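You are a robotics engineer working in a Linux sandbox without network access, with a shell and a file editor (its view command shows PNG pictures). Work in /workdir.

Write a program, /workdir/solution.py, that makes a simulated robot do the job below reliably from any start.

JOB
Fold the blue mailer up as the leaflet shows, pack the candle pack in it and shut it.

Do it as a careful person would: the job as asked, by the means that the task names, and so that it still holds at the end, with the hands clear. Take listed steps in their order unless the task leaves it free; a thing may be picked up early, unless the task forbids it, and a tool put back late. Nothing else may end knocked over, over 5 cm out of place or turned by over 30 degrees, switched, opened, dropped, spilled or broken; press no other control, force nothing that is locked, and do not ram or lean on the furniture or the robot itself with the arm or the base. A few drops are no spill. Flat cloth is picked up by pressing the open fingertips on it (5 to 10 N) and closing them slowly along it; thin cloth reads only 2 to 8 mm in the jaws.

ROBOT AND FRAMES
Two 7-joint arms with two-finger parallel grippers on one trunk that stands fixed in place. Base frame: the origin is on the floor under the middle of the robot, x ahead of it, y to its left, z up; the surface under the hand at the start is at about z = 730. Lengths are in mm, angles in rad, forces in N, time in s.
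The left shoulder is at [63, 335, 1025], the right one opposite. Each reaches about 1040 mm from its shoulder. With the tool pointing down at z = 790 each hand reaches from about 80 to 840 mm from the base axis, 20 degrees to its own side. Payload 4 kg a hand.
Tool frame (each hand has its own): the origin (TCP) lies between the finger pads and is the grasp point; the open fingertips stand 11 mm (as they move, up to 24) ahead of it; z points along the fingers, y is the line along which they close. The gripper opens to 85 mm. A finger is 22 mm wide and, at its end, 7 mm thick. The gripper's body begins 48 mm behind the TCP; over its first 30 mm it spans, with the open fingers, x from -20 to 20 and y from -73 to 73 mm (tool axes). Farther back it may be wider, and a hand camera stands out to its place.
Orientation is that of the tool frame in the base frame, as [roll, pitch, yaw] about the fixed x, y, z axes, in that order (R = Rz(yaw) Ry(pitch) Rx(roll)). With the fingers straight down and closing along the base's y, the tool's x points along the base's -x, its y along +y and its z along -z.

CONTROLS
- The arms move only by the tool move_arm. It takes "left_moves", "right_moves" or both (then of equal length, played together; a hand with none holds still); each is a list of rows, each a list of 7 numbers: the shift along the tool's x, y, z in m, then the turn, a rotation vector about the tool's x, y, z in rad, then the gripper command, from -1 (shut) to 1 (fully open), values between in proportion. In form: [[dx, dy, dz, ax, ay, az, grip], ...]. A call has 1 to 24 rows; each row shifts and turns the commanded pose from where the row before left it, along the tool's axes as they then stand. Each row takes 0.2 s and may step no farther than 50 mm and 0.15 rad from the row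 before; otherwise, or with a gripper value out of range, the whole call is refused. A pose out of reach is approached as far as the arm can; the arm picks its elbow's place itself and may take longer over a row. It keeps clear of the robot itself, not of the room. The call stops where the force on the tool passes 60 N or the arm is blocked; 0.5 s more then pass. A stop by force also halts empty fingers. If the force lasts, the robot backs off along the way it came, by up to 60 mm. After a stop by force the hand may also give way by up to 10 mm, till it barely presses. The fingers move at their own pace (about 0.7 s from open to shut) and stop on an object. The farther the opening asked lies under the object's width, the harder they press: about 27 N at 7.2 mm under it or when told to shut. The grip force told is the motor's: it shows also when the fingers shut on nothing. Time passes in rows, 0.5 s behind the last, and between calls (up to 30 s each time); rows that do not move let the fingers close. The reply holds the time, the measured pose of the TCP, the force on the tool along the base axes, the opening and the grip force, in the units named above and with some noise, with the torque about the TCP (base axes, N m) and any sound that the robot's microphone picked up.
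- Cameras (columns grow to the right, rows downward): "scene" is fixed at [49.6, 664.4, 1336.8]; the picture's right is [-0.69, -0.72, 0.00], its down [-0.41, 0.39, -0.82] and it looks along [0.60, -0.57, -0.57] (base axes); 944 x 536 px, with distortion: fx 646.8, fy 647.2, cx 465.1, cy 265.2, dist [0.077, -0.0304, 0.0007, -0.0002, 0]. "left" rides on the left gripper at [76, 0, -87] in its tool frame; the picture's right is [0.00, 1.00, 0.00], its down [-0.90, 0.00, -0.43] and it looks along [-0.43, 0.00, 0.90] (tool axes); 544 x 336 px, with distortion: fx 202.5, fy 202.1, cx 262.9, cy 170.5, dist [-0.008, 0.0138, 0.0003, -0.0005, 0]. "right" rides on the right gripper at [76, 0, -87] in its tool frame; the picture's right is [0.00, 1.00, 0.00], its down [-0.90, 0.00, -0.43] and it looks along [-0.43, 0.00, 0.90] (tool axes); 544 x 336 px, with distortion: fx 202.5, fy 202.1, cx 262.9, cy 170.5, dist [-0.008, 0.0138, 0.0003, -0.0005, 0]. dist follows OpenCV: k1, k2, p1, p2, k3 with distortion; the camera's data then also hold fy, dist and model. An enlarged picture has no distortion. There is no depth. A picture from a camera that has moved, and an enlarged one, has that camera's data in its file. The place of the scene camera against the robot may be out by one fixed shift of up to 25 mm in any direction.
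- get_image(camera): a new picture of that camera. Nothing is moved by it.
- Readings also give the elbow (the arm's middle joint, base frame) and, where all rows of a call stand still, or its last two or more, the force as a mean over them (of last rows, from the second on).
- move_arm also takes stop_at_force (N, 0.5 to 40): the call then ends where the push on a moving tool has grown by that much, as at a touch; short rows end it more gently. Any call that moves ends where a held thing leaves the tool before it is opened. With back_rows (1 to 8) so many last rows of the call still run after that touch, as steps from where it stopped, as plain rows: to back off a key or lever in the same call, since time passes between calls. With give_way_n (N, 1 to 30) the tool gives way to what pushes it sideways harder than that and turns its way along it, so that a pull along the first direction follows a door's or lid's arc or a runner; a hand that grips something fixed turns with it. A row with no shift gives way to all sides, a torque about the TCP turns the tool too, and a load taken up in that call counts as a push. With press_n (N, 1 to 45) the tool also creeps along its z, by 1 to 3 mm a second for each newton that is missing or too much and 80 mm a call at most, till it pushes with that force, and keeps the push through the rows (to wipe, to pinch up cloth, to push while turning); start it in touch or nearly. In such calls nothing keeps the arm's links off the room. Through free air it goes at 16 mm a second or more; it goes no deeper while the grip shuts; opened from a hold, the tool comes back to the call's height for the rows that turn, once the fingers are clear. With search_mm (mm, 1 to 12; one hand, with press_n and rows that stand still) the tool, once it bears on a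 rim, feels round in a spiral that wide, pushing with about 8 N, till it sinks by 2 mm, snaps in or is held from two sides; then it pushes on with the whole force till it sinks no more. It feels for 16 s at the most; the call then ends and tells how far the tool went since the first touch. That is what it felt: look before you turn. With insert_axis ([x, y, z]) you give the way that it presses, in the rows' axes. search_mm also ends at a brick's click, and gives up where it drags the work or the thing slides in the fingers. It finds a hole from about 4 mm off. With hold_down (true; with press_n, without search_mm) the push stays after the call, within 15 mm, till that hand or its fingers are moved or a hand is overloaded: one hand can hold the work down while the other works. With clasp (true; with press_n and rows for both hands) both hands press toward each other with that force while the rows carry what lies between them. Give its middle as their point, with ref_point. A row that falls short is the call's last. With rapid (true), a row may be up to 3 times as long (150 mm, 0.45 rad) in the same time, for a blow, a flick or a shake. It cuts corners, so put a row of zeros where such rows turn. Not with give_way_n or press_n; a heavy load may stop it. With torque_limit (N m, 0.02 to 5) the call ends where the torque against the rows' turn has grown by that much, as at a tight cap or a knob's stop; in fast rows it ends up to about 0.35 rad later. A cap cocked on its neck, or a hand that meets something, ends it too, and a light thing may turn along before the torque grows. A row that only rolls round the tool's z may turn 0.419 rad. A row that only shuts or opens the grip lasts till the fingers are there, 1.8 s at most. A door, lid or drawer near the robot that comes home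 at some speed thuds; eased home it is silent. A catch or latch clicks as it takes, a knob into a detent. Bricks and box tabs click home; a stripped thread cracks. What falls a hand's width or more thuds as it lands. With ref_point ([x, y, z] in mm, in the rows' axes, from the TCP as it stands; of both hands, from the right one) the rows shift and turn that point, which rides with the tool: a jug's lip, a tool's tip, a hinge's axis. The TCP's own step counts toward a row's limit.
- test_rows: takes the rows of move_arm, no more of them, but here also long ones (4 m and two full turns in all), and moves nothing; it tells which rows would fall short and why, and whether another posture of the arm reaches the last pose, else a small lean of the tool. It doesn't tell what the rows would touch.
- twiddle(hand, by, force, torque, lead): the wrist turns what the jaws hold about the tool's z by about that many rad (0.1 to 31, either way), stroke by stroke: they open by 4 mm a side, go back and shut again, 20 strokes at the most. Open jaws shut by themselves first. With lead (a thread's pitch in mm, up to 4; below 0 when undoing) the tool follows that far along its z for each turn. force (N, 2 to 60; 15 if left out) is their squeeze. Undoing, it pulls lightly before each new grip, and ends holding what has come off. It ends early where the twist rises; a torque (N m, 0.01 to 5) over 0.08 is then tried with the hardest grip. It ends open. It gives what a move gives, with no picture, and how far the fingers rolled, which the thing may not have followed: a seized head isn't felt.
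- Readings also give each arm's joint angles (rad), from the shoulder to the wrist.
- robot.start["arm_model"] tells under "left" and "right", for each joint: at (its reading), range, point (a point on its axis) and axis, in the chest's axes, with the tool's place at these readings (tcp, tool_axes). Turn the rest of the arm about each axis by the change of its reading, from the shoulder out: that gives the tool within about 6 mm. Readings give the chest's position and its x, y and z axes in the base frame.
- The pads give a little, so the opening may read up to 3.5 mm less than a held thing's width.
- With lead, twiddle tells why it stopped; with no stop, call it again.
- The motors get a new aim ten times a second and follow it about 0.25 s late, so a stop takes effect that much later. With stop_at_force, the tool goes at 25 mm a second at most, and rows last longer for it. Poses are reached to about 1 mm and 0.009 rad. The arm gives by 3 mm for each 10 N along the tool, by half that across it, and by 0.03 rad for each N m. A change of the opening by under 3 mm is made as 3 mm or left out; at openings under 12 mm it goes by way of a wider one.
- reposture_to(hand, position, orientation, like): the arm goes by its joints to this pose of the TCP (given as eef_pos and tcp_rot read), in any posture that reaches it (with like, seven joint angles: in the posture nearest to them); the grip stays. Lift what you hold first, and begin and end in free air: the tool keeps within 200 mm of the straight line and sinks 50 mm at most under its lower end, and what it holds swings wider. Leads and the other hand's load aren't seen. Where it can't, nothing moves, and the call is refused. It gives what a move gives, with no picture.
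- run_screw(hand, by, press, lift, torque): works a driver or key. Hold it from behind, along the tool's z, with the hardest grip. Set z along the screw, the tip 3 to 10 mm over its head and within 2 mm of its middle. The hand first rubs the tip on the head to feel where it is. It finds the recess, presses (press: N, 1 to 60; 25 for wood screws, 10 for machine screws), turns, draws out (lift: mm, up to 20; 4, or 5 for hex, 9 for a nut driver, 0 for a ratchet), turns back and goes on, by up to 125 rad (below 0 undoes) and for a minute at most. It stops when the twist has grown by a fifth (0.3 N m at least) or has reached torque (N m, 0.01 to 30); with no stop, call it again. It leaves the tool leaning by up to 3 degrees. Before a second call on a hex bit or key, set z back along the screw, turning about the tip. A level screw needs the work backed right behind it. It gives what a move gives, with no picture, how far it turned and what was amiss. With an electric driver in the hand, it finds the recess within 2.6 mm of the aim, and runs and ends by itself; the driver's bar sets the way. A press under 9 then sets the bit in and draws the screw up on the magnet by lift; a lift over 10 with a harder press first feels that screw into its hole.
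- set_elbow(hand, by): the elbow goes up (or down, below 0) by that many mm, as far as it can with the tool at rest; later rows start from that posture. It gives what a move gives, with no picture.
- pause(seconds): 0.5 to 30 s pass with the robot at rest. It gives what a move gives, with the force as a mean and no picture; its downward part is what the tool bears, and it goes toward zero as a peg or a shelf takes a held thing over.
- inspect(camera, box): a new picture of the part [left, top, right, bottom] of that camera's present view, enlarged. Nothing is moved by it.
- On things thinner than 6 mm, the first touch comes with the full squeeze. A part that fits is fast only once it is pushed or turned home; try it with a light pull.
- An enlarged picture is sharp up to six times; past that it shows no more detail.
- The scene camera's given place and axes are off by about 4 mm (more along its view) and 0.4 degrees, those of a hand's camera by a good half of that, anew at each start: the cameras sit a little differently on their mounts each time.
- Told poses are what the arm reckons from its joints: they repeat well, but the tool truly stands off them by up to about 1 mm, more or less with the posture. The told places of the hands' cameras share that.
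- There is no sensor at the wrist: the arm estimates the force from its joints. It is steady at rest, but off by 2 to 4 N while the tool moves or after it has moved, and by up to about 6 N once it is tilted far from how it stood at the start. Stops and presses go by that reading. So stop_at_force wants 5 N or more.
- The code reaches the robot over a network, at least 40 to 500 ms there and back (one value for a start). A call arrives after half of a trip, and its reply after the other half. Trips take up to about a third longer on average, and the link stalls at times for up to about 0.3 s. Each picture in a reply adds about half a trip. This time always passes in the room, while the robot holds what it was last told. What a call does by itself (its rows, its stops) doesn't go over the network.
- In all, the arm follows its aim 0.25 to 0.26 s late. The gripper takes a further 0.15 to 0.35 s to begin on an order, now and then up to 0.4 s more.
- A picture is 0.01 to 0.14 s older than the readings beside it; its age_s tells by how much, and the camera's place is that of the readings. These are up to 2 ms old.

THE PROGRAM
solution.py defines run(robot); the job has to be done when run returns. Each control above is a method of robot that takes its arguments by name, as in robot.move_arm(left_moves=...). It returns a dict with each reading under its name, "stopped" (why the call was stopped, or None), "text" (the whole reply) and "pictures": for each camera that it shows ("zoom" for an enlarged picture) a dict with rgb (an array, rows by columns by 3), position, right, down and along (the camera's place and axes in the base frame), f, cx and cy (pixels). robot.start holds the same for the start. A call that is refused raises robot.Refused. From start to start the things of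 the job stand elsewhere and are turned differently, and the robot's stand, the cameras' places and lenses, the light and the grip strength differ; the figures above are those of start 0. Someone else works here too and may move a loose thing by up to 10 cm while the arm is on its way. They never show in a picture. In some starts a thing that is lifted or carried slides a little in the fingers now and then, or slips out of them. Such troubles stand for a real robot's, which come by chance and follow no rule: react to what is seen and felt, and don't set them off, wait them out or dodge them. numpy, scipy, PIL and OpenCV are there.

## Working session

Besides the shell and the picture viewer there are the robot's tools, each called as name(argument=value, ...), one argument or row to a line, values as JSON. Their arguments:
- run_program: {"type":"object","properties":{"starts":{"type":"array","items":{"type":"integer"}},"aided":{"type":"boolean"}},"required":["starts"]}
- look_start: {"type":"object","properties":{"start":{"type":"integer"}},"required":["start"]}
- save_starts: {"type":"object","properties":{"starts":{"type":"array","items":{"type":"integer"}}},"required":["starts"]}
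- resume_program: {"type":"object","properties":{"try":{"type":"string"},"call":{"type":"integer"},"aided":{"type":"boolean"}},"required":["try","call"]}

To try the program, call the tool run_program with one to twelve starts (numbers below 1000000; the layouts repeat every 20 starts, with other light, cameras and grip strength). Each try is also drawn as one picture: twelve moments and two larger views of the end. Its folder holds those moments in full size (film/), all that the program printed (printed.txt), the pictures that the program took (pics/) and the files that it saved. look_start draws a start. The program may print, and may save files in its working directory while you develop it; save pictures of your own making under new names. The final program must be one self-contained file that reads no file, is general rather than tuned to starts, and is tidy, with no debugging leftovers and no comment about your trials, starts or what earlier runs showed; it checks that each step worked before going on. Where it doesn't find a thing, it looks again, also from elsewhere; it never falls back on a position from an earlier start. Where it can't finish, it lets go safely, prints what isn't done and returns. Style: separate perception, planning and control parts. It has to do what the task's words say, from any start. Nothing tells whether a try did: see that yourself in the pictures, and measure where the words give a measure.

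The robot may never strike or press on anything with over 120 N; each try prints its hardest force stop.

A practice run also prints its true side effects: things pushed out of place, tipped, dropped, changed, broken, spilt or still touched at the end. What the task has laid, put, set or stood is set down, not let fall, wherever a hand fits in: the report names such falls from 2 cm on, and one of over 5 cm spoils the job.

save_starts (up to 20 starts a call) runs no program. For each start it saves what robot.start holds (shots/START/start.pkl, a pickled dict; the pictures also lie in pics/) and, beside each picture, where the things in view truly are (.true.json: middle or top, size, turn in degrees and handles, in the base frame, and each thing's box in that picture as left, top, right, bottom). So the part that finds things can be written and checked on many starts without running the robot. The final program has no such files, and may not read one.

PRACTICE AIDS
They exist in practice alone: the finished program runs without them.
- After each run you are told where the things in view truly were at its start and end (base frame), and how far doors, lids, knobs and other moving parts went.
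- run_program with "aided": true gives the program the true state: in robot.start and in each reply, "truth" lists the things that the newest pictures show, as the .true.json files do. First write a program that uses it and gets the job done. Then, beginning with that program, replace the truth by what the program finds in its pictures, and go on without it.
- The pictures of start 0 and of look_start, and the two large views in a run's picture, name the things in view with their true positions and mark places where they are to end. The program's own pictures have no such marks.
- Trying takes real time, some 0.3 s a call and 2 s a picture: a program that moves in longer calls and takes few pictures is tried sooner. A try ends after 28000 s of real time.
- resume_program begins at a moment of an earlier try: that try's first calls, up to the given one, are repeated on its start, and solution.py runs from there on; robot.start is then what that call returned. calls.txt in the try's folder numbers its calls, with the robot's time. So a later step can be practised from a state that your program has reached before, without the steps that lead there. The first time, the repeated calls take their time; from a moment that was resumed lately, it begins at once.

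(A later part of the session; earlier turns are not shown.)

```bash
cd /workdir && cat src/5_job.py
```

```text
# ================================================================ control: the job

class Job:
    """Runs the steps in the leaflet's order. Each looks first, checks its result and is repeated if it failed."""

    TRIES = 4

    def __init__(self, robot):
        self.robot, self.arms, self.eyes = robot, Arms(robot), Eyes(robot)
        self.box, self.folds = Frame(450, 50, -90), dict(FLAT)
        self.home = self.span = self.pack = self.holder = None
        self.worked, self.tries = (), 0

    def steps(self):
        """Each step with what it is for and the folds that it works on."""
        return [('find the mailer', self.survey, ()),
                ('slide the blank into reach', self.slide_blank, ('back', 'left back ear')),
                ('raise the back wall', self.raise_back, ('back', 'left back ear', 'right back ear')),
                ('raise the front wall', self.raise_front, ('front',)),
                *((f'turn in the {hand} ears', partial(self.turn_ears, hand), (f'{hand} back ear', f'{hand} front ear'))
                  for hand in ('right', 'left')),
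                *((f'roll in the {hand} side', partial(self.roll_side, hand), (f'{hand} outer', f'{hand} inner'))
                  for hand in ('left', 'right')),
                ('put the candle pack in', self.put_pack, ()),
                ('fold the tuck flap', self.crease_flap, ('flap',)),
                ('fold the wings and shut the lid', self.shut_lid, ('lid', 'flap', 'left wing', 'right wing'))]

    def run(self, first=0):
        steps = self.steps()[first:]
        for index, (name, step, self.worked) in enumerate(steps):
            for self.tries in range(self.TRIES):
                try:
                    if self.tries and self.home:
                        self.find_mailer()
                    step()
                    break
                except (Failed, self.robot.Refused) as trouble:
                    print(f'Could not {name}: {trouble}')
                    self.let_go()
            else:
                print('Not done:', '; '.join(name for name, *_ in steps[index:]))
                return
        print('The mailer is folded, packed and shut.')

    # ---------------------------------------------------------------- moving and looking

    def go(self, step=45, touch=None, **paths):
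        self.arms.move({hand: [way if isinstance(way, Pose) else self.box.pose(hand, way)
                               for way in (path if isinstance(path, list) else [path])]
                        for hand, path in paths.items()}, step, touch)

    def do(self, hand, path, step=45):
        self.go(step, **{hand: path})

    def both(self, path, step=45):
        self.go(step, left=path, right=path)

    def roll(self, hand, azimuth):
        self.arms.roll(hand, self.box.pose(hand, VIEW._replace(azimuth=azimuth)).turn[0])

    def stand_by(self, hand, way=VIEW):
        """Brings a free hand to where it sees the mailer, in a posture that suits the work ahead."""
        self.arms.posture(hand, self.square().pose(hand, way))

    def square(self):
        return self.box._replace(yaw=-90)

    def overview(self, way=VIEW):
        for hand in HANDS:
            self.stand_by(hand, way)

    def let_go(self):
        """Takes the load off the hands, opens them, draws them back and lifts them clear."""
        self.holder = None
        for hand in HANDS:
            aim, clear = self.arms.actual(hand), self.square().pose(hand, HIGH_VIEW)
            loose = aim._replace(opening=min(max(aim.opening, self.arms.opening(hand) + 16), OPEN))
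            back = loose._replace(tip=loose.tip - 60 * tool_axes(loose.turn)[:, 2])
            clear = Pose(clear.tip, vec(aim.turn[0], *clear.turn[1:]), loose.opening)
            high = clear._replace(tip=vec(*back.tip[:2], clear.tip[2]))
            for path in ([aim] + [loose] * 4 + [back], [high], [clear]) if aim.tip[2] < TABLE + 185 else ([clear],):
                try:
                    self.do(hand, path, 30)
                    self.arms.set_elbow(hand)
                except (Failed, self.robot.Refused) as trouble:
                    print(f'The {hand} hand was held up while leaving: {trouble}')

    def look(self, doubtful=()):
        """Measures the mailer's place and folds; returns how far it is from where it was expected."""
        expected = self.box
        self.box, self.folds = self.eyes.mailer(self.eyes.views(), self.box, self.folds, doubtful)
        return self.box.gap(expected)

    def find_mailer(self):
        """Looks for the mailer from high up, and from other places if it isn't seen."""
        for shift in (0, -130, 130):
            for hand in HANDS:
                self.arms.posture(hand, Frame(self.box.x, self.box.y + shift, -90).pose(hand, HIGH_VIEW))
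            with suppress(Failed):
                self.box, self.folds = self.eyes.mailer(self.eyes.views(), self.home and self.box, self.folds, self.worked)
                return
        raise Failed('the mailer is not in sight')

    def see_pack(self, bottom=0):
        """Looks at the pack with the right hand's camera; tells whether it was seen."""
        pack = self.eyes.pack(*self.eyes.views(['right']), self.span, bottom)
        self.pack = pack or self.pack
        return bool(pack)

    def find_pack(self):
        """Looks for the pack where it was last seen, then from several places along the table."""
        others = [Frame(np.mean(self.span), self.home.y - by, 0) for by in (250, 130, 370, 0)]
        for place in filter(None, [self.pack, *others]):
            self.arms.posture('right', place._replace(yaw=-90).pose('right', PACK_VIEW))
            if self.see_pack():
                return
        raise Failed('the candle pack is not in sight')

    def pack_place(self):
        """The pack's X and Y in the mailer's frame."""
        return self.box.local(self.pack.world((0, 0, 0)))[:2]

    def confirm(self, within=6):
        """A last look before a hand touches."""
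        self.require(self.look() < within, 'the mailer has moved')

    @staticmethod
    def require(condition, trouble):
        if not condition:
            raise Failed(trouble)

    def pinch(self, hand, way, what):
        self.do(hand, [way] * 3, 15)
        self.require(self.arms.pinches_card(hand), f'{what} is not between the fingers')

    def hold_front(self, hand):
        """Has this hand pinch the front wall; the other one lets go of it afterwards."""
        if self.holder == hand and self.arms.pinches_card(hand):
            return
        self.stand_by(hand)
        self.look()
        self.do(hand, drawn_back(front_grip(30), 60)._replace(opening=30))
        self.confirm()
        self.do(hand, front_grip(30), 30)
        self.pinch(hand, front_grip(), 'the front wall')
        self.release_front()
        self.holder = hand

    def release_front(self):
        if self.holder:
            self.do(self.holder, [front_grip(0, 36)] + [front_grip(24, 36)] * 3
                    + [drawn_back(front_grip(24, 36), 60), VIEW], 30)
        self.holder = None

    def regrip_front(self):
        """Sets the holding hand anew where the mailer has shifted in it."""
        loose = self.box.pose(self.holder, front_grip(24))
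        self.do(self.holder, [front_grip()] + [loose] * 3)
        self.look()
        self.do(self.holder, front_grip(24))
        self.pinch(self.holder, front_grip(), 'the front wall')

    def carry(self, route):
        """Slides the mailer along by its front wall, which the left hand holds."""
        self.do('left', [place.pose('left', front_grip()) for place in route], 15)
        self.box = route[-1]
        self.stand_by('right')
        if self.look() > 3:
            self.regrip_front()

    def make_room(self):
        """Moves the mailer where it has come too near to the robot or the pack."""
        self.find_pack()
        goal = folding_place(self.home, self.span, self.pack, 150)
        if goal.x > self.box.x + 20 or pack_clearance(np.array(self.box), self.pack, FOLDING_ZONES) < 6:
            self.carry(sliding_route(self.box, goal, self.span, self.pack))

    # ---------------------------------------------------------------- the steps

    def survey(self):
        self.find_mailer()
        middle, views = Frame(*self.box.world((0, 40, 0))[:2], -90), []
        for way in (Way(140, -40, 170, 250, 12, 20), Way(140, 40, 170, 110, 12, -20), HIGH_VIEW):
            self.go(**{hand: middle.pose(hand, way) for hand in HANDS})
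            views += self.eyes.views()
        self.eyes.calibrate(views, self.box)
        self.span = self.eyes.table_span(views, self.box)
        self.home = self.box

    def slide_blank(self):
        """Uses a back ear as a handle: lifts the lid off the table by it and slides the blank into place."""
        self.find_pack()
        self.overview()
        self.look()
        route = sliding_route(self.box, folding_place(self.home, self.span, self.pack, 200), self.span, self.pack)
        handle = partial(ear_handle, self.box)
        self.take_ear(handle)
        self.do('left', [handle(wall, 90) for wall in np.linspace(self.folds['back'], 28, 4)[1:]])
        self.do('left', [place.pose('left', handle(wall, 90)) for place, wall in zip(route, range(30, 46, 3))], 20)
        self.box = route[-1]
        self.folds.update({'back': 18, 'left back ear': 58})
        self.require(self.arms.pinches_card('left'), 'the back ear slipped out')
        self.do('left', [handle(35, 112), handle(22, 75)] + [handle(20, 65, 22)] * 3, 20)
        self.do('left', [drawn_back(handle(20, 65, 22), 110)])
        self.overview()
        self.require(self.look(self.worked) < 25, 'it is not in its place')

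    def take_ear(self, grip):
        """Pinches the left back ear; one that lies flat is first stood up, with the blank held down."""
        wall, ear = self.folds['back'], self.folds['left back ear']
        if wall > 10 or ear > 30:
            self.arms.posture('left', self.box.pose('left', drawn_back(grip(wall, ear, 28), 130)))
            self.do('left', drawn_back(grip(wall, ear, 28), 65))
            self.confirm()
            self.do('left', grip(wall, ear, 28), 25)
            return self.pinch('left', grip(wall, ear), 'the back ear')
        hold, pad = blank_hold(self.box), partial(ear_pad, self.box)
        press, crack, stand = edge_lift(92.4, 53.1, 4.5 + 0.7 * self.tries)
        self.arms.posture('left', self.box.pose('left', pad(155, 150)))
        self.go(left=pad(155, 60), right=hold._replace(z=50))
        self.confirm()
        self.do('right', hold, 15)
        self.confirm(15)
        self.do('left', [pad(*p) for p in press], 20)
        self.do('left', [pad(*p) for p in crack], 8)
        self.do('left', [pad(*p) for p in stand], 8)
        self.do('left', grip(0, 90, OPEN, 40), 15)
        self.pinch('left', grip(0, 90), 'the back ear')
        self.do('right', [drawn_back(hold, 40), self.square().pose('right', VIEW)])

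    def raise_back(self):
        """Overfolds the wall by its ear and waits for the crease to set, so that it springs back to upright."""
        self.take_ear(ear_grip)
        self.do('left', [ear_swing(wall) for wall in np.linspace(self.folds['back'], 56, 5)[1:]])
        self.arms.set_elbow('left', 1075 + 0.8 * self.box.y)
        self.do('left', [ear_swing(wall) for wall in range(64, 137, 8)])
        self.do('left', [ear_swing(wall) for wall in (143, 150, 152)])
        self.folds.update({'back': 86, 'left back ear': 5, 'right back ear': -12})
        self.require(self.arms.pinches_card('left'), 'the back ear slipped out')
        self.arms.wait(30)
        self.do('left', [ear_grip(*s) for s in ((143, -22), (130, -12), (115, 0), (100, 8), (92, 10))])
        self.do('left', [ear_grip(92, 10, 30)] * 3)
        self.do('left', [drawn_back(ear_grip(92, 10, 30), 70), VIEW])
        self.look(self.worked)
        self.require(self.folds['back'] > 74, 'it does not stay up')

    def raise_front(self):
        """Presses the base down, lifts the wall by its edge, overfolds it and keeps hold of it."""
        self.stand_by('left')
        self.stand_by('right', SIDE_VIEW)
        self.look()
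        hold = Way(15, 18, 16, 270, 37, -7)
        press, crack, stand = edge_lift(56.5, 54.5, 6 + 0.7 * self.tries)
        self.go(left=front_pad(122, 70), right=drawn_back(hold, 100))
        self.confirm()
        self.do('right', hold)
        self.do('right', hold._replace(u=18, y=13, z=-13), 12)
        self.arms.bear('right', rot(Z, self.box.yaw) @ vec(0, 5, 42))
        self.confirm(15)
        self.do('left', [front_pad(*p) for p in press], 20)
        self.do('left', [front_pad(*p) for p in crack], 8)
        self.do('left', [front_pad(*p, tilt) for p, tilt in zip(stand, (0, 0, 0, 0, -6, -12))], 8)
        self.do('left', [front_push(118)] * 4)
        self.do('left', [front_push(wall) for wall in range(130, 161, 10)], 12)
        self.arms.wait(15)
        self.do('left', [front_push(wall) for wall in range(150, 79, -10)], 15)
        self.do('left', front_grip(30))
        self.pinch('left', front_grip(), 'the front wall')
        self.holder = 'left'
        self.folds.update({'front': 90, 'left front ear': -25, 'right front ear': -25})
        self.do('right', [hold, drawn_back(hold, 100), SIDE_VIEW])

    def turn_ears(self, hand):
        """Pushes each ear nearly flat against its wall, so that it springs back to a right angle."""
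        self.hold_front(OTHER[hand])
        if hand == 'right':
            self.make_room()
        for end in ('back', 'front'):
            if self.folds[f'{hand} {end} ear'] < 70:
                self.stand_by(hand)
                self.look()
                first = ear_push(end, -40)
                self.do(hand, [drawn_back(first, 75), first])
                self.do(hand, [ear_push(end, ear) for ear in np.linspace(-20, 167, 13)], 15)
                self.arms.wait(2)
                self.do(hand, [ear_push(end, ear) for ear in np.linspace(150, 70, 5)], 20)
                self.do(hand, [drawn_back(ear_push(end, 70), 80), VIEW])
                self.folds[f'{hand} {end} ear'] = 85
        self.look(self.worked)
        self.require(min(self.folds[ear] for ear in self.worked) >= 70, 'an ear stands out')

    def roll_side(self, hand):
        holder = OTHER[hand]
        self.hold_front(holder)
        if hand == 'right':
            self.make_room()
        self.stand_by(hand, SIDE_VIEW)
        self.look()
        self.do(holder, front_grip(0, 25), 8)
        if self.folds[hand + ' outer'] < 25:
            self.crease_side(hand)
        if self.folds[holder + ' inner'] < 60:
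            self.straighten_back(hand)
        self.stand_by(hand, SIDE_VIEW)
        self.look()
        self.tuck_side(hand)
        self.do(holder, front_grip(0, 31), 8)
        self.folds.update({f'{hand} {part}': 90 for part in ('outer', 'top', 'inner', 'front ear', 'back ear')})
        self.folds.update(back=90, front=90)
        self.look()
        self.require(self.arms.clicked, 'the tabs did not click')

    def crease_side(self, hand):
        """Tips the mailer to get a finger under the side, pulls the side upright and creases its top inward."""
        holder = OTHER[hand]
        self.do(hand, side_pad(235, 130, 0))
        for _ in range(3):
            tipped = turned(front_grip(0, 36), vec(95.6, 0, 0), rot(Y, 5))
            self.go(**{hand: side_pad(225, 45, 30), holder: tipped})
            self.do(hand, [side_pad(218, 12, 30), side_pad(199, 10, 30)], 20)
            self.do(holder, [front_grip(), front_grip(0, 25)], 10)
            self.do(hand, [side_scoop(18), side_grip(15, 60, 40)], 15)
            self.do(hand, [side_grip(15, 60)] * 3)
            if self.arms.pinches_card(hand):
                break
            self.do(hand, side_pad(235, 130, 0))
            self.regrip_front()
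        self.require(self.arms.pinches_card(hand), 'the side is not between the fingers')
        self.do(hand, [side_grip(*s) for s in ((25, 60), (35, 62), (50, 70), (70, 85), (88, 103))], 15)
        self.require(self.arms.pinches_card(hand), 'the side slipped out')
        self.do(hand, [side_crease(88, 103)] * 2)
        self.do(hand, [side_crease(91, total) for total in range(110, 211, 20)], 12)
        self.do(hand, [side_crease(*s) for s in ((88, 185), (78, 160), (65, 135, 5), (52, 112, 15), (38, 88, 30))], 15)
        self.do(hand, [side_crease(38, 88, 30)._replace(z=125), SIDE_VIEW])
        self.folds.update({hand + ' outer': 43, hand + ' top': 40, hand + ' inner': 12})

    def straighten_back(self, hand):
        """Nudges the open lid forward, so that the back wall stands upright and its ears clear the side."""
        def behind(u, y, z):
            return Way(u, y, z, 270, 0, 0, 40)

        self.do(hand, [behind(120, 0, 235), behind(45, 170, 235), behind(45, 170, 185)])
        self.do(hand, behind(45, 35, 188), 25)
        self.do(hand, behind(45, 110, 188), 12)
        self.do(hand, [behind(45, 110, 240), behind(180, 0, 240)])
        self.folds['back'] = 88

    def tuck_side(self, hand):
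        """Rolls the inner wall over and down between the fingers, squeezes it and presses its tabs home."""
        self.arms.clicked = False
        self.do(hand, [side_pad(200, 125, 30), side_push(44, 60, 42, 40)])
        self.do(hand, side_push(44, 90, 42, 27), 20)
        self.do(hand, [side_push(*s) for s in ((50, 112, 42, 27), (58, 128, 42, 28), (70, 152, 40))], 12)
        self.do(hand, [side_push(80, 170, 32), side_push(88, 185, 22)], 12)
        self.do(hand, [side_pad(97.8, 38, 10), side_pad(97.8, 24, 0), side_pad(97.8, 8, 0)], 8)
        self.do(hand, [side_pad(97.3, 8, 0, 28)] * 2)
        self.do(hand, [side_pad(92.3, 8, 0, 0)] * 4)
        self.do(hand, [side_pad(92.3, 8, 0, 0)] + [side_pad(106, 8, 0, 28)] * 3)
        self.do(hand, [side_pad(106, 72, 0, 28), side_pad(86, 72, 0, 0, 0), side_pad(86, 64, 0, 0, 0)])
        self.do(hand, side_pad(86, 44, 0, 0, 0), 4)
        self.do(hand, [side_pad(86, 100, 0, 0), SIDE_VIEW])

    def put_pack(self):
        self.release_front()
        self.stand_by('left')
        self.find_pack()
        if (np.abs(self.pack_place()) < (30, 25)).all():
            self.retake_pack()
        else:
            self.bring_pack()
        self.confirm()
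        self.require(self.see_pack(86) and self.arms.grips_pack('right'), 'it slipped out')
        u = self.box.local(self.arms.aim['right'].tip)[0] - self.pack_place()[0]
        self.do('right', over_base(u, -8, 80), 30)
        self.go(12, 9, right=over_base(u, -5, 17))
        height = self.box.local(self.arms.aim['right'].tip)[2] + 6
        self.do('right', [over_base(u, -5, height, 64)] * 3)
        self.do('right', [over_base(u, -8, 70, 64), over_base(0, -25, 130, 64)], 30)
        self.look()
        self.require(self.see_pack(CARD) and abs(self.pack_place()[0]) < 6, 'it is not in the middle')
        self.do('right', VIEW)

    def bring_pack(self):
        """Takes the pack from the table and carries it round the open lid to over the base."""
        self.do('right', over_pack(self.box, self.pack, 150, 80, 15))
        for _ in range(4):
            expected = self.pack
            self.do('right', over_pack(self.box, self.pack, 65, 80))
            self.require(self.see_pack(), 'it is no longer under the hand')
            if np.hypot(self.pack.x - expected.x, self.pack.y - expected.y) < 8:
                break
        at = partial(over_pack, self.box, self.pack)
        self.do('right', [at(50, 80), at(25, 80)] + [at(14)] * 4)
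        self.require(self.arms.grips_pack('right'), 'it is not between the fingers')
        self.do('right', at(45), 15)
        u, y = self.pack_place()
        lifted = Way(max(u, 215), y - 30, 160, self.arms.aim['right'].turn[0] - self.box.yaw)
        self.do('right', [lifted, over_base(235, -25, 160), over_base(150, -25, 110), over_base(0, -20, 100)], 30)

    def retake_pack(self):
        """Lifts the pack out of the mailer again."""
        self.do('right', [over_base(100, -25, 150, 70), over_base(0, -25, 130, 70)])
        self.require(self.see_pack(CARD), 'it is not seen in the mailer')
        u, y = self.pack_place()
        self.do('right', [over_base(u, y - 3, 70, 70), over_base(u, y, 25, 70)] + [over_base(u, y, 17)] * 4, 30)
        self.require(self.arms.grips_pack('right'), 'it is not between the fingers')
        self.do('right', [over_base(u, -8, 80), over_base(0, -20, 100)], 20)

    def crease_flap(self):
        """Slides the mailer to where it is shut and bends the tuck flap, which springs most of the way back."""
        self.hold_front('left')
        self.carry([closing_place(self.home, self.span)])
        self.do('left', front_grip(0, 28), 8)
        near = flap_grip(0, self.folds['flap'], 40)
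        self.do('right', [drawn_back(near, 70)._replace(u=170), drawn_back(near, 70), near])
        self.pinch('right', near._replace(opening=0), 'the flap')
        self.do('right', [flap_grip(-flap / 9, flap) for flap in (15, 30, 45, 60, 78)])
        self.require(self.arms.pinches_card('right'), 'the flap slipped out')
        self.do('right', [flap_grip(0, flap) for flap in (55, 35, 20)])
        off = flap_grip(0, 24, 30)
        self.do('right', [off] * 3 + [drawn_back(off, 60), HIGH_VIEW])
        self.release_front()
        self.folds['flap'] = 28

    def shut_lid(self):
        self.overview(VIEW._replace(z=220))
        self.look()
        if self.folds['lid'] < 50:
            self.enter_wings()
        elif not flap_is_in(self.folds):
            self.meet_flap()
        if not flap_is_in(self.folds):
            self.enter_flap()
        else:
            self.stand_by('right', SIDE_VIEW)
            self.do('right', lid_push(self.folds['lid'], -30), 30)
        self.do('right', [lid_push(84), lid_push(90), lid_push(90, 11)], 8)
        self.arms.wait(8)
        self.require(self.arms.lag('right') < 9, 'the lid does not go down')
        self.do('right', [lid_push(90, -30), SIDE_VIEW], 20)
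        self.stand_by('left', SIDE_VIEW)
        self.do('left', LOW_VIEW)
        self.folds.update(lid=90, flap=90)
        self.look(('lid', 'flap'))
        self.require(self.folds['lid'] > 81 and flap_is_in(self.folds), 'the lid does not stay down')
        self.do('left', SIDE_VIEW)

    def enter_wings(self):
        """Each hand folds a wing; together they swing the lid until the wings are between the side walls."""
        lid, wing = self.folds['lid'], np.mean([self.folds[hand + ' wing'] for hand in HANDS])
        near = wing_grip(lid, wing, 30)
        self.both(drawn_back(near, 70), 30)
        self.confirm()
        self.both([near] + [near._replace(opening=0)] * 3, 30)
        self.require(all(map(self.arms.pinches_card, HANDS)), 'a wing is not between the fingers')
        self.both([wing_grip(*s) for s in np.linspace((lid, wing), (0, 96), 5)[1:]])
        for hand in HANDS:
            self.arms.set_elbow(hand, 1195)
        self.both([lowered(wing_grip(lid, 95), 3) for lid in (10, 20, 28)])
        self.both([lowered(wing_grip(lid, 95), 4) for lid in (36, 42, 46)])
        self.folds.update({'lid': 47, 'flap': 33, 'left wing': 88, 'right wing': 88})
        self.require(all(map(self.arms.pinches_card, HANDS)), 'a wing slipped out')
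        loose = wing_grip(46, 92, 14)
        leave = [lowered(wing_grip(46, 94), 1)] + [loose] * 3 + [drawn_back(loose, 45)]
        self.do('left', leave, 30)
        self.meet_flap()
        self.do('right', leave + [Way(170, -60, 170, 90, 28, -10, 26)], 30)
        self.roll('right', 180)

    def meet_flap(self):
        """Sets the left hand on the flap, where it keeps the lid from springing open."""
        touch = flap_push(self.folds['lid'], self.folds['flap'])
        self.do('left', Way(130, -70, 195, 60, 25, -30, 30), 30)
        self.do('left', [drawn_back(touch, 50), touch], 25)

    def enter_flap(self):
        """The left hand folds the flap in behind the front wall while the right one keeps the mailer from sliding."""
        folding = np.linspace((self.folds['lid'] + 2, self.folds['flap']), (56, 113), 6)[1:]
        self.look()
        self.roll('right', 270)
        self.arms.set_elbow('right', 1200)
        self.do('right', [backstop(150, 70, 130), backstop(60, 95, 70), backstop(0, 85, 38), backstop(-12, 70.5, 34)], 30)
        self.do('left', [flap_push(*s) for s in folding], 6)
        self.do('left', [astride(-43, 74), astride(-44, 68), astride(-45.5, 62)], 4)
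        self.do('right', [backstop(-12, 85, 38), backstop(60, 95, 80), lid_push(66, -30), lid_push(68)], 30)
        self.do('right', lid_push(77), 8)
        self.folds.update(lid=70, flap=100)
        self.require(self.arms.lag('right') < 11, 'the flap is caught on the front wall')
        self.do('left', [astride(-58, 66, 80)] * 2 + [astride(-58, 130, 80), VIEW._replace(azimuth=0, lean=10)], 30)


def run(robot):
    Job(robot).run()
```

```bash
cd /workdir && cat src/1_geometry.py src/4_control.py
```

```text
"""Folds the blue mailer, packs the candle pack in it and shuts the lid.

Mailer frame: origin under the middle of the base, X to the right, Y toward the lid, Z up; mm and degrees.
A hand's waypoints use u, the distance along X toward that hand's own side, so one path serves both hands.
"""
import re
from collections import namedtuple
from contextlib import suppress
from functools import partial

import cv2
import numpy as np
from scipy.spatial.transform import Rotation

# ================================================================ geometry

TABLE = 730.0
X, Y, Z = np.eye(3)
HANDS = ('left', 'right')
SIGN = {'left': -1, 'right': 1}
OTHER = {'left': 'right', 'right': 'left'}
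OPEN = 85.0
CARD = 3.0
PACK = np.array([150.0, 55.0, 36.0])


def vec(*values):
    return np.array(values, float)


def cos_sin(deg):
    return np.cos(np.radians(deg)), np.sin(np.radians(deg))


def ray(deg):
    return vec(*cos_sin(deg))


def rot(axis, deg):
    return Rotation.from_rotvec(np.radians(deg) * np.asarray(axis, float)).as_matrix()


def wrap(deg):
    return (deg + 180) % 360 - 180


def grid(*axes):
    return np.stack(np.meshgrid(*axes), -1).reshape(-1, len(axes)).astype(float)


def tool_axes(turn):
    """Axes of a tool given as (azimuth of its camera side, lean of its wrist along x, along y)."""
    lean = Rotation.from_rotvec(np.radians([-turn[2], turn[1], 0])).as_matrix()
    return lean @ rot(Z, turn[0] - 180) @ np.diag([-1.0, 1, -1])


def tool_turn(axes, near):
    """Inverse of tool_axes, with the azimuth closest to near."""
    normal = np.cross(-Z, axes[:, 2])
    size = np.linalg.norm(normal)
    lean = normal / max(size, 1e-9) * np.arctan2(size, -axes[2, 2])
    x = Rotation.from_rotvec(-lean).apply(axes[:, 0])
    azimuth = np.degrees(np.arctan2(x[1], x[0]))
    return vec(near + wrap(azimuth - near), np.degrees(lean[1]), -np.degrees(lean[0]))


def tip_ahead(opening):
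    """How far the fingertips stand ahead of the TCP."""
    return np.sqrt(57.5 ** 2 - (opening / 2 - 5.7) ** 2) - 33


# A hand in the base frame: the point between its fingertips, its turn (see tool_axes) and its opening.
Pose = namedtuple('Pose', 'tip turn opening')
# A hand in a thing's frame: its camera faces `azimuth` and its wrist leans by `lean` toward `toward`
# (0 outward, 90 along Y, 180 inward, 270 against Y).
Way = namedtuple('Way', 'u y z azimuth lean toward opening', defaults=(0, 0, 0))


class Frame(namedtuple('Frame', 'x y yaw')):
    """A place on the table."""

    def world(self, points):
        return np.asarray(points, float) @ rot(Z, self.yaw).T + vec(self.x, self.y, TABLE)

    def local(self, points):
        return (np.asarray(points, float) - vec(self.x, self.y, TABLE)) @ rot(Z, self.yaw)

    def pose(self, hand, way):
        azimuth, toward = way.azimuth, way.toward
        if hand == 'left':
            azimuth, toward = 180 - azimuth, 180 - toward
        return Pose(self.world((SIGN[hand] * way.u, way.y, way.z)),
                    vec(azimuth + self.yaw, *(way.lean * ray(toward + self.yaw))), way.opening)

    def gap(self, other):
        """How far a point 100 mm from the origin moves at most between the two places."""
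        return np.hypot(self.x - other.x, self.y - other.y) + 100 * np.radians(abs(wrap(self.yaw - other.yaw)))


# A part of the blank: the part it hangs on, a point of its hinge, the way it reaches from there, its flat outline.
Panel = namedtuple('Panel', 'parent hinge outward outline')


def blank_panels():
    def across(half):
        return np.array(half + [(-x, y) for x, y in half[::-1]], float)

    def along(half):
        return half + [(x, -y) for x, y in half[::-1]]

    panels = {
        'base': Panel(None, vec(0, 0, 0), Y, across([(95.6, -56.5), (95.6, 56.5)])),
        'front': Panel('base', vec(0, -56.5, 0), -Y, across([(4, -101.5), (11, -111.3), (92.4, -111.3), (92.4, -56.5)])),
        'back': Panel('base', vec(0, 56.5, 0), Y, across([(92.4, 56.5), (92.4, 111.6)])),
        'lid': Panel('back', vec(0, 111.6, 0), Y, across([(84.6, 111.6), (84.6, 221.2)])),
        'flap': Panel('lid', vec(0, 221.2, 0), Y, across([(80.3, 221.2), (80.3, 253), (74, 264), (63, 271)]))}
    ear = [(92.4, 59.5), (145.2, 59.5), (145.2, 93.8), (121, 107.5), (92.4, 109.8)]
    wing = [(84.6, 114), (99, 120), (112, 130), (122, 144), (130.9, 163), (130.9, 199), (84.6, 215.6)]
    inner = [(157.6, 53.6), (211.2, 51), (211.2, 38), (212.7, 38), (212.7, 21), (211.2, 21)]
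    for side, sign in SIGN.items():
        for name, parent, outline in (
                ('front ear', 'front', [(x, -y) for x, y in ear]), ('back ear', 'back', ear), ('wing', 'lid', wing),
                ('outer', 'base', along([(95.6, 57.3), (151, 57.3)])),
                ('top', f'{side} outer', along([(151, 54.2), (157.6, 54.2)])),
                ('inner', f'{side} top', along(inner))):
            outline = np.array(outline) * (sign, 1)
            panels[f'{side} {name}'] = Panel(parent, vec(outline[0, 0], 0, 0), sign * X, outline)
    return panels


def pack_panels():
    x, y, z = PACK / (2, 2, 1)
    panels = {'base': Panel(None, vec(0, 0, 0), Y, np.array([(x, -y), (x, y), (-x, y), (-x, -y)]))}
    for sign in (-1, 1):
        for name, outward, outline in (('end', X, [(x, -y), (x + z, -y), (x + z, y), (x, y)]),
                                       ('side', Y, [(x, y), (x, y + z), (-x, y + z), (-x, y)])):
            outline = sign * np.array(outline)
            panels[f'{name} {sign}'] = Panel('base', vec(*outline[0], 0), sign * outward, outline)
    return panels


PANELS = blank_panels()
FLAT = dict.fromkeys(PANELS, 0.0)


class Failed(Exception):
    """A step could not be brought to its end."""


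# ================================================================ control: the arms

class Arms:
    """Turns fingertip poses into rows for move_arm and keeps track of the commanded poses."""

    ELBOW_HEIGHT = {'left': 1130, 'right': 1175}

    def __init__(self, robot):
        self.robot = robot
        self.reading = robot.start
        self.aim = {}
        self.clicked = False
        for hand in HANDS:
            wrist = np.degrees(self.reading[hand + '_joint angles'][6])
            self.aim[hand] = self.measured(hand, SIGN[hand] * (wrist + 28), np.clip(self.opening(hand), 0, OPEN))

    def opening(self, hand):
        return self.reading[hand + '_opening']

    def force(self, hand):
        return np.array(self.reading[hand + '_ft_force'])

    def pinches_card(self, hand):
        return self.aim[hand].opening == 0 and 0.5 * CARD < self.opening(hand) < 2.5 * CARD

    def grips_pack(self, hand):
        return self.aim[hand].opening == 0 and abs(self.opening(hand) - PACK[1]) < 8

    def measured(self, hand, azimuth, opening):
        axes = Rotation.from_euler('xyz', self.reading[hand + '_tcp_rot']).as_matrix()
        tip = np.array(self.reading[hand + '_eef_pos']) + axes[:, 2] * tip_ahead(opening)
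        return Pose(tip, tool_turn(axes, azimuth), opening)

    def actual(self, hand):
        return self.measured(hand, self.aim[hand].turn[0], self.aim[hand].opening)

    def lag(self, hand):
        """How far a hand is from where it was told to be."""
        return np.linalg.norm(self.actual(hand).tip - self.aim[hand].tip)

    @staticmethod
    def between(a, b, part):
        return Pose(*(p + (q - p) * part for p, q in zip(a, b)))

    @staticmethod
    def row(a, b):
        axes_a, axes_b = tool_axes(a.turn), tool_axes(b.turn)
        shift = b.tip - axes_b[:, 2] * tip_ahead(b.opening) - a.tip + axes_a[:, 2] * tip_ahead(a.opening)
        turn = Rotation.from_matrix(axes_a.T @ axes_b).as_rotvec()
        return [*map(float, axes_a.T @ shift / 1000), *map(float, turn), float(b.opening / OPEN * 2 - 1)]

    def row_count(self, a, b, step):
        sixths = np.array([self.row(self.between(a, b, k / 6), self.between(a, b, (k + 1) / 6)) for k in range(6)])
        shift = 6000 * np.linalg.norm(sixths[:, :3], axis=1).max()
        turn = 6 * np.linalg.norm(sixths[:, 3:6], axis=1).max()
        only_rolls = shift < 1e-6 and np.abs(sixths[:, 3:5]).max() < 1e-9
        rows = max(shift / step, turn / (0.4 if only_rolls else 0.14), abs(b.opening - a.opening) / 30, 1)
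        return int(np.ceil(rows - 1e-6))

    def move(self, paths, step=45, touch=None):
        """Plays the hands' lists of poses together, in rows of at most `step` mm; with `touch`, only up to a push
        of that many newtons."""
        tracks = {hand: [self.aim[hand]] for hand in paths}
        for k in range(max(map(len, paths.values()))):
            goals = {hand: path[min(k, len(path) - 1)] for hand, path in paths.items()}
            count = max(self.row_count(tracks[hand][-1], goals[hand], step) for hand in paths)
            for hand, track in tracks.items():
                track += [self.between(track[-1], goals[hand], (i + 1) / count) for i in range(count)]
        for first in range(0, len(track) - 1, 24):
            parts = {hand: track[first:first + 25] for hand, track in tracks.items()}
            rows = {hand + '_moves': list(map(self.row, part, part[1:])) for hand, part in parts.items()}
            self.reading = self.robot.move_arm(**rows, **({'stop_at_force': touch} if touch else {}))
            self.clicked |= 'click' in self.reading['text']
            self.aim.update({hand: part[-1] for hand, part in parts.items()})
            stop = self.reading['stopped'] or ('out of reach' if 'out of reach' in self.reading['text'] else None)
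            if not stop:
                continue
            number = re.search(r'in row (\d+)', stop)
            reached = min(first + (int(number.group(1)) if number else 24), len(track) - 1)
            rest = {hand: tracks.get(hand, [self.aim[hand]]) for hand in HANDS}
            self.aim.update({hand: track[reached] for hand, track in tracks.items()})
            self.aim = {hand: self.actual(hand) for hand in HANDS}
            if 'left the tool' in stop:
                return self.move({hand: track[reached + 1:] or track[-1:] for hand, track in rest.items()}, step, touch)
            if touch and number:
                return
            raise Failed(stop)

    def roll(self, hand, azimuth):
        """Turns a hand about its own axis."""
        aim = self.aim[hand]
        self.move({hand: [aim._replace(turn=vec(azimuth, *aim.turn[1:]))]})

    def posture(self, hand, pose):
        """Goes to a pose with the wrist bent the natural way and the elbow out and low."""
        aim, axes = self.aim[hand], tool_axes(pose.turn)
        if np.abs(pose.turn - aim.turn).max() < 30 and self.reading[hand + '_joint angles'][5] > 0.5:
            self.move({hand: [pose._replace(opening=aim.opening)]})
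        else:
            like = np.radians([-42, 74, -105, 104, 57, 79, SIGN[hand] * pose.turn[0] - 60])
            self.reading = self.robot.reposture_to(
                hand=hand, position=(pose.tip - axes[:, 2] * tip_ahead(aim.opening)).tolist(),
                orientation=Rotation.from_matrix(axes).as_euler('xyz').tolist(), like=like.tolist())
            self.aim[hand] = self.measured(hand, pose.turn[0], aim.opening)
        if self.lag(hand) > 4:
            self.aim[hand] = self.actual(hand)
        self.set_elbow(hand)

    def set_elbow(self, hand, height=None):
        rise = (height or self.ELBOW_HEIGHT[hand]) - self.reading[hand + '_elbow'][2]
        if abs(rise) > 25:
            self.reading = self.robot.set_elbow(hand=hand, by=float(rise))

    def bear(self, hand, force):
        """Shifts the aim of a hand that presses on something until it feels the given force."""
        for _ in range(3):
            miss = self.force(hand) - force
            if np.linalg.norm(miss) > 4:
                self.move({hand: [self.aim[hand]._replace(tip=self.aim[hand].tip + miss * vec(.45, .5, .6))]}, 6)

    def wait(self, seconds):
        self.reading = self.robot.pause(seconds=seconds)
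```

```bash
cd /workdir && cat src/2_perception.py
```

```text
# ================================================================ perception: a model of panels fitted to pictures

# A state holds x, y, yaw and height of a thing, its folds, and the errors of the two cameras' mounts.
PLACE, HEIGHT, FOLDS = slice(0, 3), 3, slice(4, -12)
MOUNT = {'left': slice(-12, -6), 'right': slice(-6, None)}
Edges = namedtuple('Edges', 'index pixel normal shift line')


def unit(vectors):
    return vectors / np.maximum(np.linalg.norm(vectors, axis=-1, keepdims=True), 1e-9)


def dot(a, b):
    return (a * b).sum(-1)


def sample(image, pixels):
    return cv2.remap(image, pixels.astype(np.float32), None, cv2.INTER_LINEAR)


class View:
    """A hand camera's picture without distortion. For each colour it has an image of its strength and one that
    holds 1 on that colour, -1 on what may lie behind it and 0 on what may hide it."""

    def __init__(self, hand, picture):
        self.hand, self.eye = hand, np.array(picture['position'], float)
        self.axes = np.array([picture[axis] for axis in ('right', 'down', 'along')], float)
        self.focus, self.centre = vec(picture['f'], picture['fy']), vec(picture['cx'], picture['cy'])
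        lens = np.vstack([np.column_stack([np.diag(self.focus), self.centre]), Z])
        rgb = cv2.undistort(picture['rgb'], lens, np.array(picture['dist'], float))
        self.rgb = cv2.GaussianBlur(rgb.astype(np.float32), (0, 0), 0.7)
        red, green, blue = np.moveaxis(self.rgb, 2, 0)
        is_blue, lit = blue - red > 0.2 * (blue + red + 20), red > 55
        is_yellow = (green - blue > np.clip(0.55 * red, 30, 62)) & (red > green) | (red - green > 0.55 * red + 15)
        is_yellow = cv2.morphologyEx(np.uint8(is_yellow), cv2.MORPH_CLOSE, np.ones((5, 5))) > 0
        self.strength = {'blue': blue - red, 'yellow': red - blue}
        self.kind = {'blue': np.where(is_blue, 1, -1.0 * (lit & ~is_yellow)).astype(np.float32),
                     'yellow': np.where(is_yellow, 1, -1.0 * (lit | is_blue)).astype(np.float32)}

    def project(self, points, states):
        mount = states[..., None, MOUNT[self.hand]]
        local = (points - self.eye) @ self.axes.T
        local = local - mount[..., :3] - np.cross(np.radians(mount[..., 3:]), local)
        return self.focus * local[..., :2] / np.maximum(local[..., 2:], 5) + self.centre


class Model:
    """A thing of hinged flat panels with one colour. Its cut edges have another."""

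    def __init__(self, panels, thickness, colour):
        self.panels, self.thickness, self.colour = panels, thickness, colour
        self.axes = np.array([np.cross(panel.outward, Z) for panel in panels.values()])
        self.bounds = np.array([[[*end(panel.outline, 0), side * thickness / 2] for panel in panels.values()]
                                for end, side in ((np.min, -1), (np.max, 1))])
        self.map = np.full((600, 600), -1, np.int32)
        points, outward, owner = [], [], []
        for index, panel in enumerate(panels.values()):
            cv2.fillPoly(self.map, [np.int32((panel.outline + 300) * 16)], index, shift=4)
            corners = np.pad(panel.outline, ((0, 0), (0, 1)))
            sense = np.sign(cv2.contourArea(np.float32(panel.outline), oriented=True))
            for a, b in zip(corners, np.roll(corners, -1, 0)):
                count = int(np.linalg.norm(b - a) // 6 + 1)
                points += [a + (b - a) * (k + 0.5) / count for k in range(count)]
                outward += [sense * unit(np.cross(b - a, Z))] * count
                owner += [index] * count
        self.points, self.outward, self.owner = np.array(points), np.array(outward), np.array(owner)
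        self.cut = self.panel_at(self.points + 1.5 * self.outward) < 0

    def state(self, place, height, folds, mounts):
        return np.r_[place, height, [folds[name] for name in self.panels], mounts].astype(float)

    def panel_at(self, points):
        column, row = np.moveaxis(np.clip(np.rint(points[..., :2]) + 300, 0, 599).astype(int), -1, 0)
        return self.map[row, column]

    def poses(self, states):
        """For each state and panel, the rotation and the shift that take it from the flat blank to the room."""
        folds = Rotation.from_rotvec((np.radians(states[:, FOLDS, None]) * self.axes).reshape(-1, 3))
        folds = folds.as_matrix().reshape(len(states), -1, 3, 3)
        poses = {None: (Rotation.from_rotvec(np.radians(states[:, 2:3]) * Z).as_matrix(),
                        states[:, [0, 1, HEIGHT]] + TABLE * Z)}
        for index, (name, panel) in enumerate(self.panels.items()):
            turn, shift = poses[panel.parent]
            folded = turn @ folds[:, index]
            poses[name] = folded, shift + (turn - folded) @ panel.hinge
        return [np.stack(part, 1) for part in zip(*(poses[name] for name in self.panels))]

    def outlines(self, states, index=slice(None)):
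        turns, shifts = self.poses(states)
        owner = self.owner[index]
        return np.einsum('snij,nj->sni', turns[:, owner], self.points[index]) + shifts[:, owner]

    def overlap(self, views, states):
        """For each state, how many pixels of the thing's colour its silhouette covers, less those of the background."""
        scores = np.zeros(len(states))
        starts = np.flatnonzero(np.diff(self.owner[::2])) + 1
        for view in views:
            kind = cv2.resize(view.kind[self.colour], None, fx=0.25, fy=0.25, interpolation=cv2.INTER_AREA)
            for first in range(0, len(states), 200):
                batch = states[first:first + 200]
                pixels = view.project(self.outlines(batch, slice(None, None, 2)), batch)
                for k, outline in enumerate(np.int32(np.clip(4 * (pixels - 1.5), -2e4, 2e4))):
                    mask = np.zeros(kind.shape, np.uint8)
                    for polygon in np.split(outline, starts):
                        cv2.fillPoly(mask, [polygon], 1, shift=4)
                    scores[first + k] += 16 * kind[mask > 0].sum()
        return scores

    def cast(self, eye, points, turns, shifts):
        """How far the ray from the eye toward each point runs before it meets a panel, and whether it meets a face."""
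        eyes = np.einsum('pij,pi->pj', turns, eye - shifts)[:, None]
        rays = unit(points - eye) @ turns + 1e-12
        reaches = (self.bounds[:, :, None] - eyes) / rays
        enter, leave = reaches.min(0), reaches.max(0).min(-1)
        reach = enter.max(-1)
        hit = self.panel_at(eyes + (reach + leave)[..., None] / 2 * rays) == np.arange(len(turns))[:, None]
        reach = np.where(hit & (reach > 0) & (reach <= leave), reach, np.inf)
        return reach.min(0), (enter[..., 2] == reach.min(0)).any(0)

    def edges(self, view, state):
        """The outline points that should show as a step from the thing's colour to the background along the normal,
        or as the thin line of a cut edge before other panels; `shift` is where on the normal."""
        (turns,), (shifts,) = self.poses(state[None])
        turn = turns[self.owner]
        points = np.einsum('nij,nj->ni', turn, self.points) + shifts[self.owner]
        outward, face = np.einsum('nij,nj->ni', turn, self.outward), turn[..., 2]
        sight, tangent = points - view.eye, np.cross(outward, face)
        across = unit(np.cross(sight, tangent))
        pixel = view.project(points, state)
        along = view.project(points + tangent, state) - pixel
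        aside = view.project(points + across, state) - pixel
        normal = unit(aside - unit(along) * dot(aside, unit(along))[:, None])
        scale = np.maximum(dot(aside, normal), 1e-3)
        half = self.thickness / 2 * np.where(self.cut, np.abs(dot(face, across)), 1)
        strip = self.cut & (dot(outward, sight) < 0)
        in_view = (pixel > 5).all(1) & (pixel < vec(*view.rgb.shape[1::-1]) - 6).all(1) & (sight @ view.axes[2] > 30)
        index = np.flatnonzero(in_view & (np.linalg.norm(along, axis=1) > 0.35 * scale))
        points, across, pixel, normal, scale, half, strip = (
            values[index] for values in (points, across, pixel, normal, scale, half, strip))

        def probe(offset):
            reach, on_face = self.cast(view.eye, points + across * offset[:, None], turns, shifts)
            return reach - np.linalg.norm(points - view.eye, axis=1), on_face

        (before, face_before), (behind, face_behind) = (probe(side * (half + 2.5 / scale)) for side in (-1, 1))
        step = face_before & np.isinf(behind) | face_behind & np.isinf(before)
        line = strip & face_before & face_behind & (np.maximum(before, behind) > 8) & (half * scale > 0.5)
        side = np.where(face_before, 1, -1)
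        hidden = probe(np.where(strip, 0, side * (half + 0.3)))[0] < -5
        hidden |= ~strip & ~probe(side * (half - 2 / scale))[1]
        shown = (step | line) & ~hidden
        shift = np.where(line, 0, np.where(strip, -1, 1) * half * scale)
        return Edges(*(values[shown] for values in (index, pixel, normal * side[:, None], shift, line)))

    def measure(self, view, edges, reach):
        """Looks for each edge within `reach` pixels along its normal. Gives how far out it lies (nan if it isn't
        there) and whether it could have been seen."""
        offsets = np.arange(-reach - 4, reach + 5)
        pixels = edges.pixel[:, None] + edges.normal[:, None] * (offsets + edges.shift[:, None])[..., None]
        strength, kind = (sample(images[self.colour], pixels) for images in (view.strength, view.kind))

        def at(values, by):
            return values[:, 4 + by:len(offsets) - 4 + by]

        def response(by):
            step = at(strength, by - 1) - at(strength, by + 1)
            line = np.minimum(at(strength, by - 3), at(strength, by + 3)) - at(strength, by)
            return np.where(edges.line[:, None], line, step)

        low, mid, high = response(-1), response(0), response(1)
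        beyond = np.where(edges.line[:, None], at(kind, 4), -np.minimum(at(kind, 3), at(kind, 4)))
        peak = (mid >= low) & (mid > high) & (mid > 10) & (at(kind, -3) > 0.5) & (beyond > 0.5)
        where = offsets[4:-4] + np.clip((high - low) / np.maximum(4 * mid - 2 * low - 2 * high, 1e-3), -0.5, 0.5)
        best = np.argmax(peak * mid / (1 + (2 * where / reach) ** 2), axis=1)
        rows = np.arange(len(best))
        clear = (np.abs(kind[:, [reach, reach + 8]]) > 0.5).all(1)
        return np.where(peak[rows, best], where[rows, best], np.nan), clear

    def fit(self, views, state, spread, reaches=(10, 6, 4, 3, 2, 2)):
        """Moves a state, whose parts are known to within `spread`, until its edges lie on those in the pictures."""
        prior = state
        for reach in reaches:
            varied = state + 0.1 * np.eye(len(state) + 1, len(state), -1)
            slopes, misses = [np.zeros((0, len(state)))], [np.zeros(0)]
            for view in views:
                edges = self.edges(view, state)
                if len(edges.index):
                    miss = self.measure(view, edges, reach)[0]
                    found = np.isfinite(miss)
                    pixels = view.project(self.outlines(varied, edges.index[found]), varied)
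                    slopes.append(dot(pixels[1:] - pixels[0], edges.normal[found]).T / 0.1)
                    misses.append(miss[found])
            slopes, misses, step = np.vstack(slopes), np.concatenate(misses), np.zeros(len(state))
            for tolerance in np.geomspace(reach, 0.3 + reach / 6, 5):
                weighted = slopes.T / (1 + ((misses - slopes @ step) / tolerance) ** 2) ** 2 / 3
                step = np.linalg.solve(weighted @ slopes + np.diag(spread ** -2.0),
                                       weighted @ misses + (prior - state) / spread ** 2)
            state = state + step
        return state

    def search(self, views, state, places):
        """The state moved to where its silhouette fits best, beginning from the best of the given places."""
        for size in (16, 16, 8, 8, 4, 0):
            states = np.tile(state, (len(places), 1))
            states[:, PLACE] = places
            state = states[np.argmax(self.overlap(views, states))]
            places = state[PLACE] + grid(*np.outer((1, 1, 0.4), (-size, 0, size)))
        return state

    def support(self, views, state):
        """How many edge points are found, missing and hidden."""
        counts = np.zeros(3)
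        for view in views:
            edges = self.edges(view, state)
            if len(edges.index):
                miss, clear = self.measure(view, edges, 3)
                counts += np.bincount(np.where(np.abs(miss) < 2.5, 0, np.where(clear, 1, 2)), minlength=3)
        return counts

    def agreement(self, views, state):
        found, missing, _ = self.support(views, state)
        return found / (found + missing + 10)

    def variants(self, state, names, step):
        """The state itself, then the same with the named folds at all angles."""
        angles = grid(*[np.arange(-30 if 'ear' in name else -3, 112, step) for name in names])
        states = np.tile(state, (1 + len(angles), 1))
        states[1:, FOLDS][:, [list(self.panels).index(name) for name in names]] = angles
        return states

    def refold(self, views, state, name):
        """The state with one fold at another angle, if the edges in the pictures bear that out clearly better."""
        states = self.variants(state, [name], 3)
        scores = np.array([self.support(views, state) for state in states]) @ (1, -0.5, 0)
        scores[0] += 5
        return states[np.argmax(scores)]

    def reshape(self, views, state, names):
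        """The state with the named folds at the angles where its silhouette fits best."""
        states = self.variants(state, names, 6)
        return states[np.argmax(self.overlap(views, states))]


class Eyes:
    """Finds the mailer, the pack and the free part of the table with the two hand cameras."""

    MOUNT_ERROR = np.tile(np.repeat((2.0, 0.25), 3), 2)
    POSE_ERROR = MOUNT_ERROR / 5

    def __init__(self, robot):
        self.robot, self.mounts = robot, np.zeros(12)
        self.card, self.candles = Model(PANELS, CARD, 'blue'), Model(pack_panels(), 0.1, 'yellow')

    def views(self, hands=HANDS):
        return [View(hand, self.robot.get_image(camera=hand)['pictures'][hand]) for hand in hands]

    def mailer(self, views, box, folds, doubtful=()):
        """The mailer's place and folds, given what they should be; doubtful folds are tried at every angle.
        It is searched for if it isn't there, and all over the table if no place is given."""
        def fit(state):
            loose = np.where(np.abs(state[FOLDS]) < 2, 1, 5)
            return self.card.fit(views, state, np.r_[5, 5, 3, 0.3, 0.3, loose[1:], self.POSE_ERROR])

        def settle(state):
            state = fit(state)
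            for name in doubtful:
                state = self.card.refold(views, state, name)
            return fit(state) if doubtful else state

        if box:
            places = np.array(box) + grid(*[np.arange(-120, 121, 24)] * 2, np.arange(-45, 46, 15))
        else:
            places = grid(np.arange(280, 641, 30), np.arange(-240, 361, 30), np.arange(-180, 180, 20))
        agreement = partial(self.card.agreement, views)
        expected = self.card.state(box or places[0], CARD / 2, folds, self.mounts)
        state = settle(expected)
        if agreement(state) < 0.76:
            state = max(state, settle(self.card.search(views, expected, places)), key=agreement)
        if len(doubtful) > 1:
            other = fit(self.card.reshape(views, state, doubtful[:2]))
            state = other if agreement(other) > agreement(state) + 0.04 else state
        if agreement(state) < 0.6:
            raise Failed('the mailer is not in sight')
        return Frame(*state[:2], wrap(state[2])), dict(zip(PANELS, state[FOLDS] * (np.abs(state[FOLDS]) > 2)))

    def calibrate(self, views, blank):
        """Measures how the cameras sit on their mounts from views of the flat blank from several sides."""
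        spread = np.r_[5, 5, 3, 0.01, [0.01] * len(PANELS), self.MOUNT_ERROR]
        state = self.card.fit(views, self.card.state(blank, CARD / 2, FLAT, np.zeros(12)), spread)
        if min(self.card.agreement([view], state) for view in views) < 0.6:
            raise Failed('the views of the blank disagree')
        self.mounts = state[-12:]

    def table_span(self, views, box):
        """The x of the table's front edge and of the leaflet's foot: where the wood ends before and behind the blank."""
        xs, ys = box.x + np.arange(-260, 421, 4), box.y + np.arange(-300, 301, 10)
        points = np.stack(np.broadcast_arrays(xs, ys[:, None], TABLE), -1)
        red, _, blue = np.moveaxis([sample(view.rgb, view.project(points, self.mounts)) for view in views], -1, 0)
        tint = (blue - red) / (blue + red + 20)
        seen = (red > 55) & (tint < 0.2)
        wood = seen & (tint < 0.55 * np.percentile(tint[seen], 40))
        other = (seen & ~wood).sum((0, 1)) / (seen.sum((0, 1)) + 1) > 0.35
        before, behind = xs[other & (xs < box.x - 60)], xs[other & (xs > box.x + 120)]
        return before.max(initial=xs[0]), behind.min(initial=xs[-1])

    def pack(self, view, span, bottom=0):
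        """The place of the pack, with its underside about that high; None unless most of its outline shows."""
        top = bottom + PACK[2]
        xs, ys = np.arange(span[0] + 20, span[1] + 80, 10), np.arange(-600, 500, 10)
        points = np.stack(np.broadcast_arrays(xs, ys[:, None], TABLE + top), -1)
        yellow = cv2.blur(sample(view.kind['yellow'], view.project(points, self.mounts)).clip(0), (5, 5))
        spots = points.reshape(-1, 3)[np.argsort(-yellow.ravel())[:120:2], :2]
        places = np.array([(*spot, yaw) for spot in spots for yaw in range(0, 180, 20)])
        folds = {**dict.fromkeys(self.candles.panels, -90), 'base': 0}
        state = self.candles.search([view], self.candles.state(places[0], top, folds, self.mounts), places)
        held = 5 if bottom > CARD else 0.3
        state = self.candles.fit([view], state, np.r_[8, 8, 8, held, held, [0.01] * 4, self.POSE_ERROR])
        found, *others = self.candles.support([view], state)
        return Frame(*state[PLACE]) if found > max(sum(others), 25) else None
```

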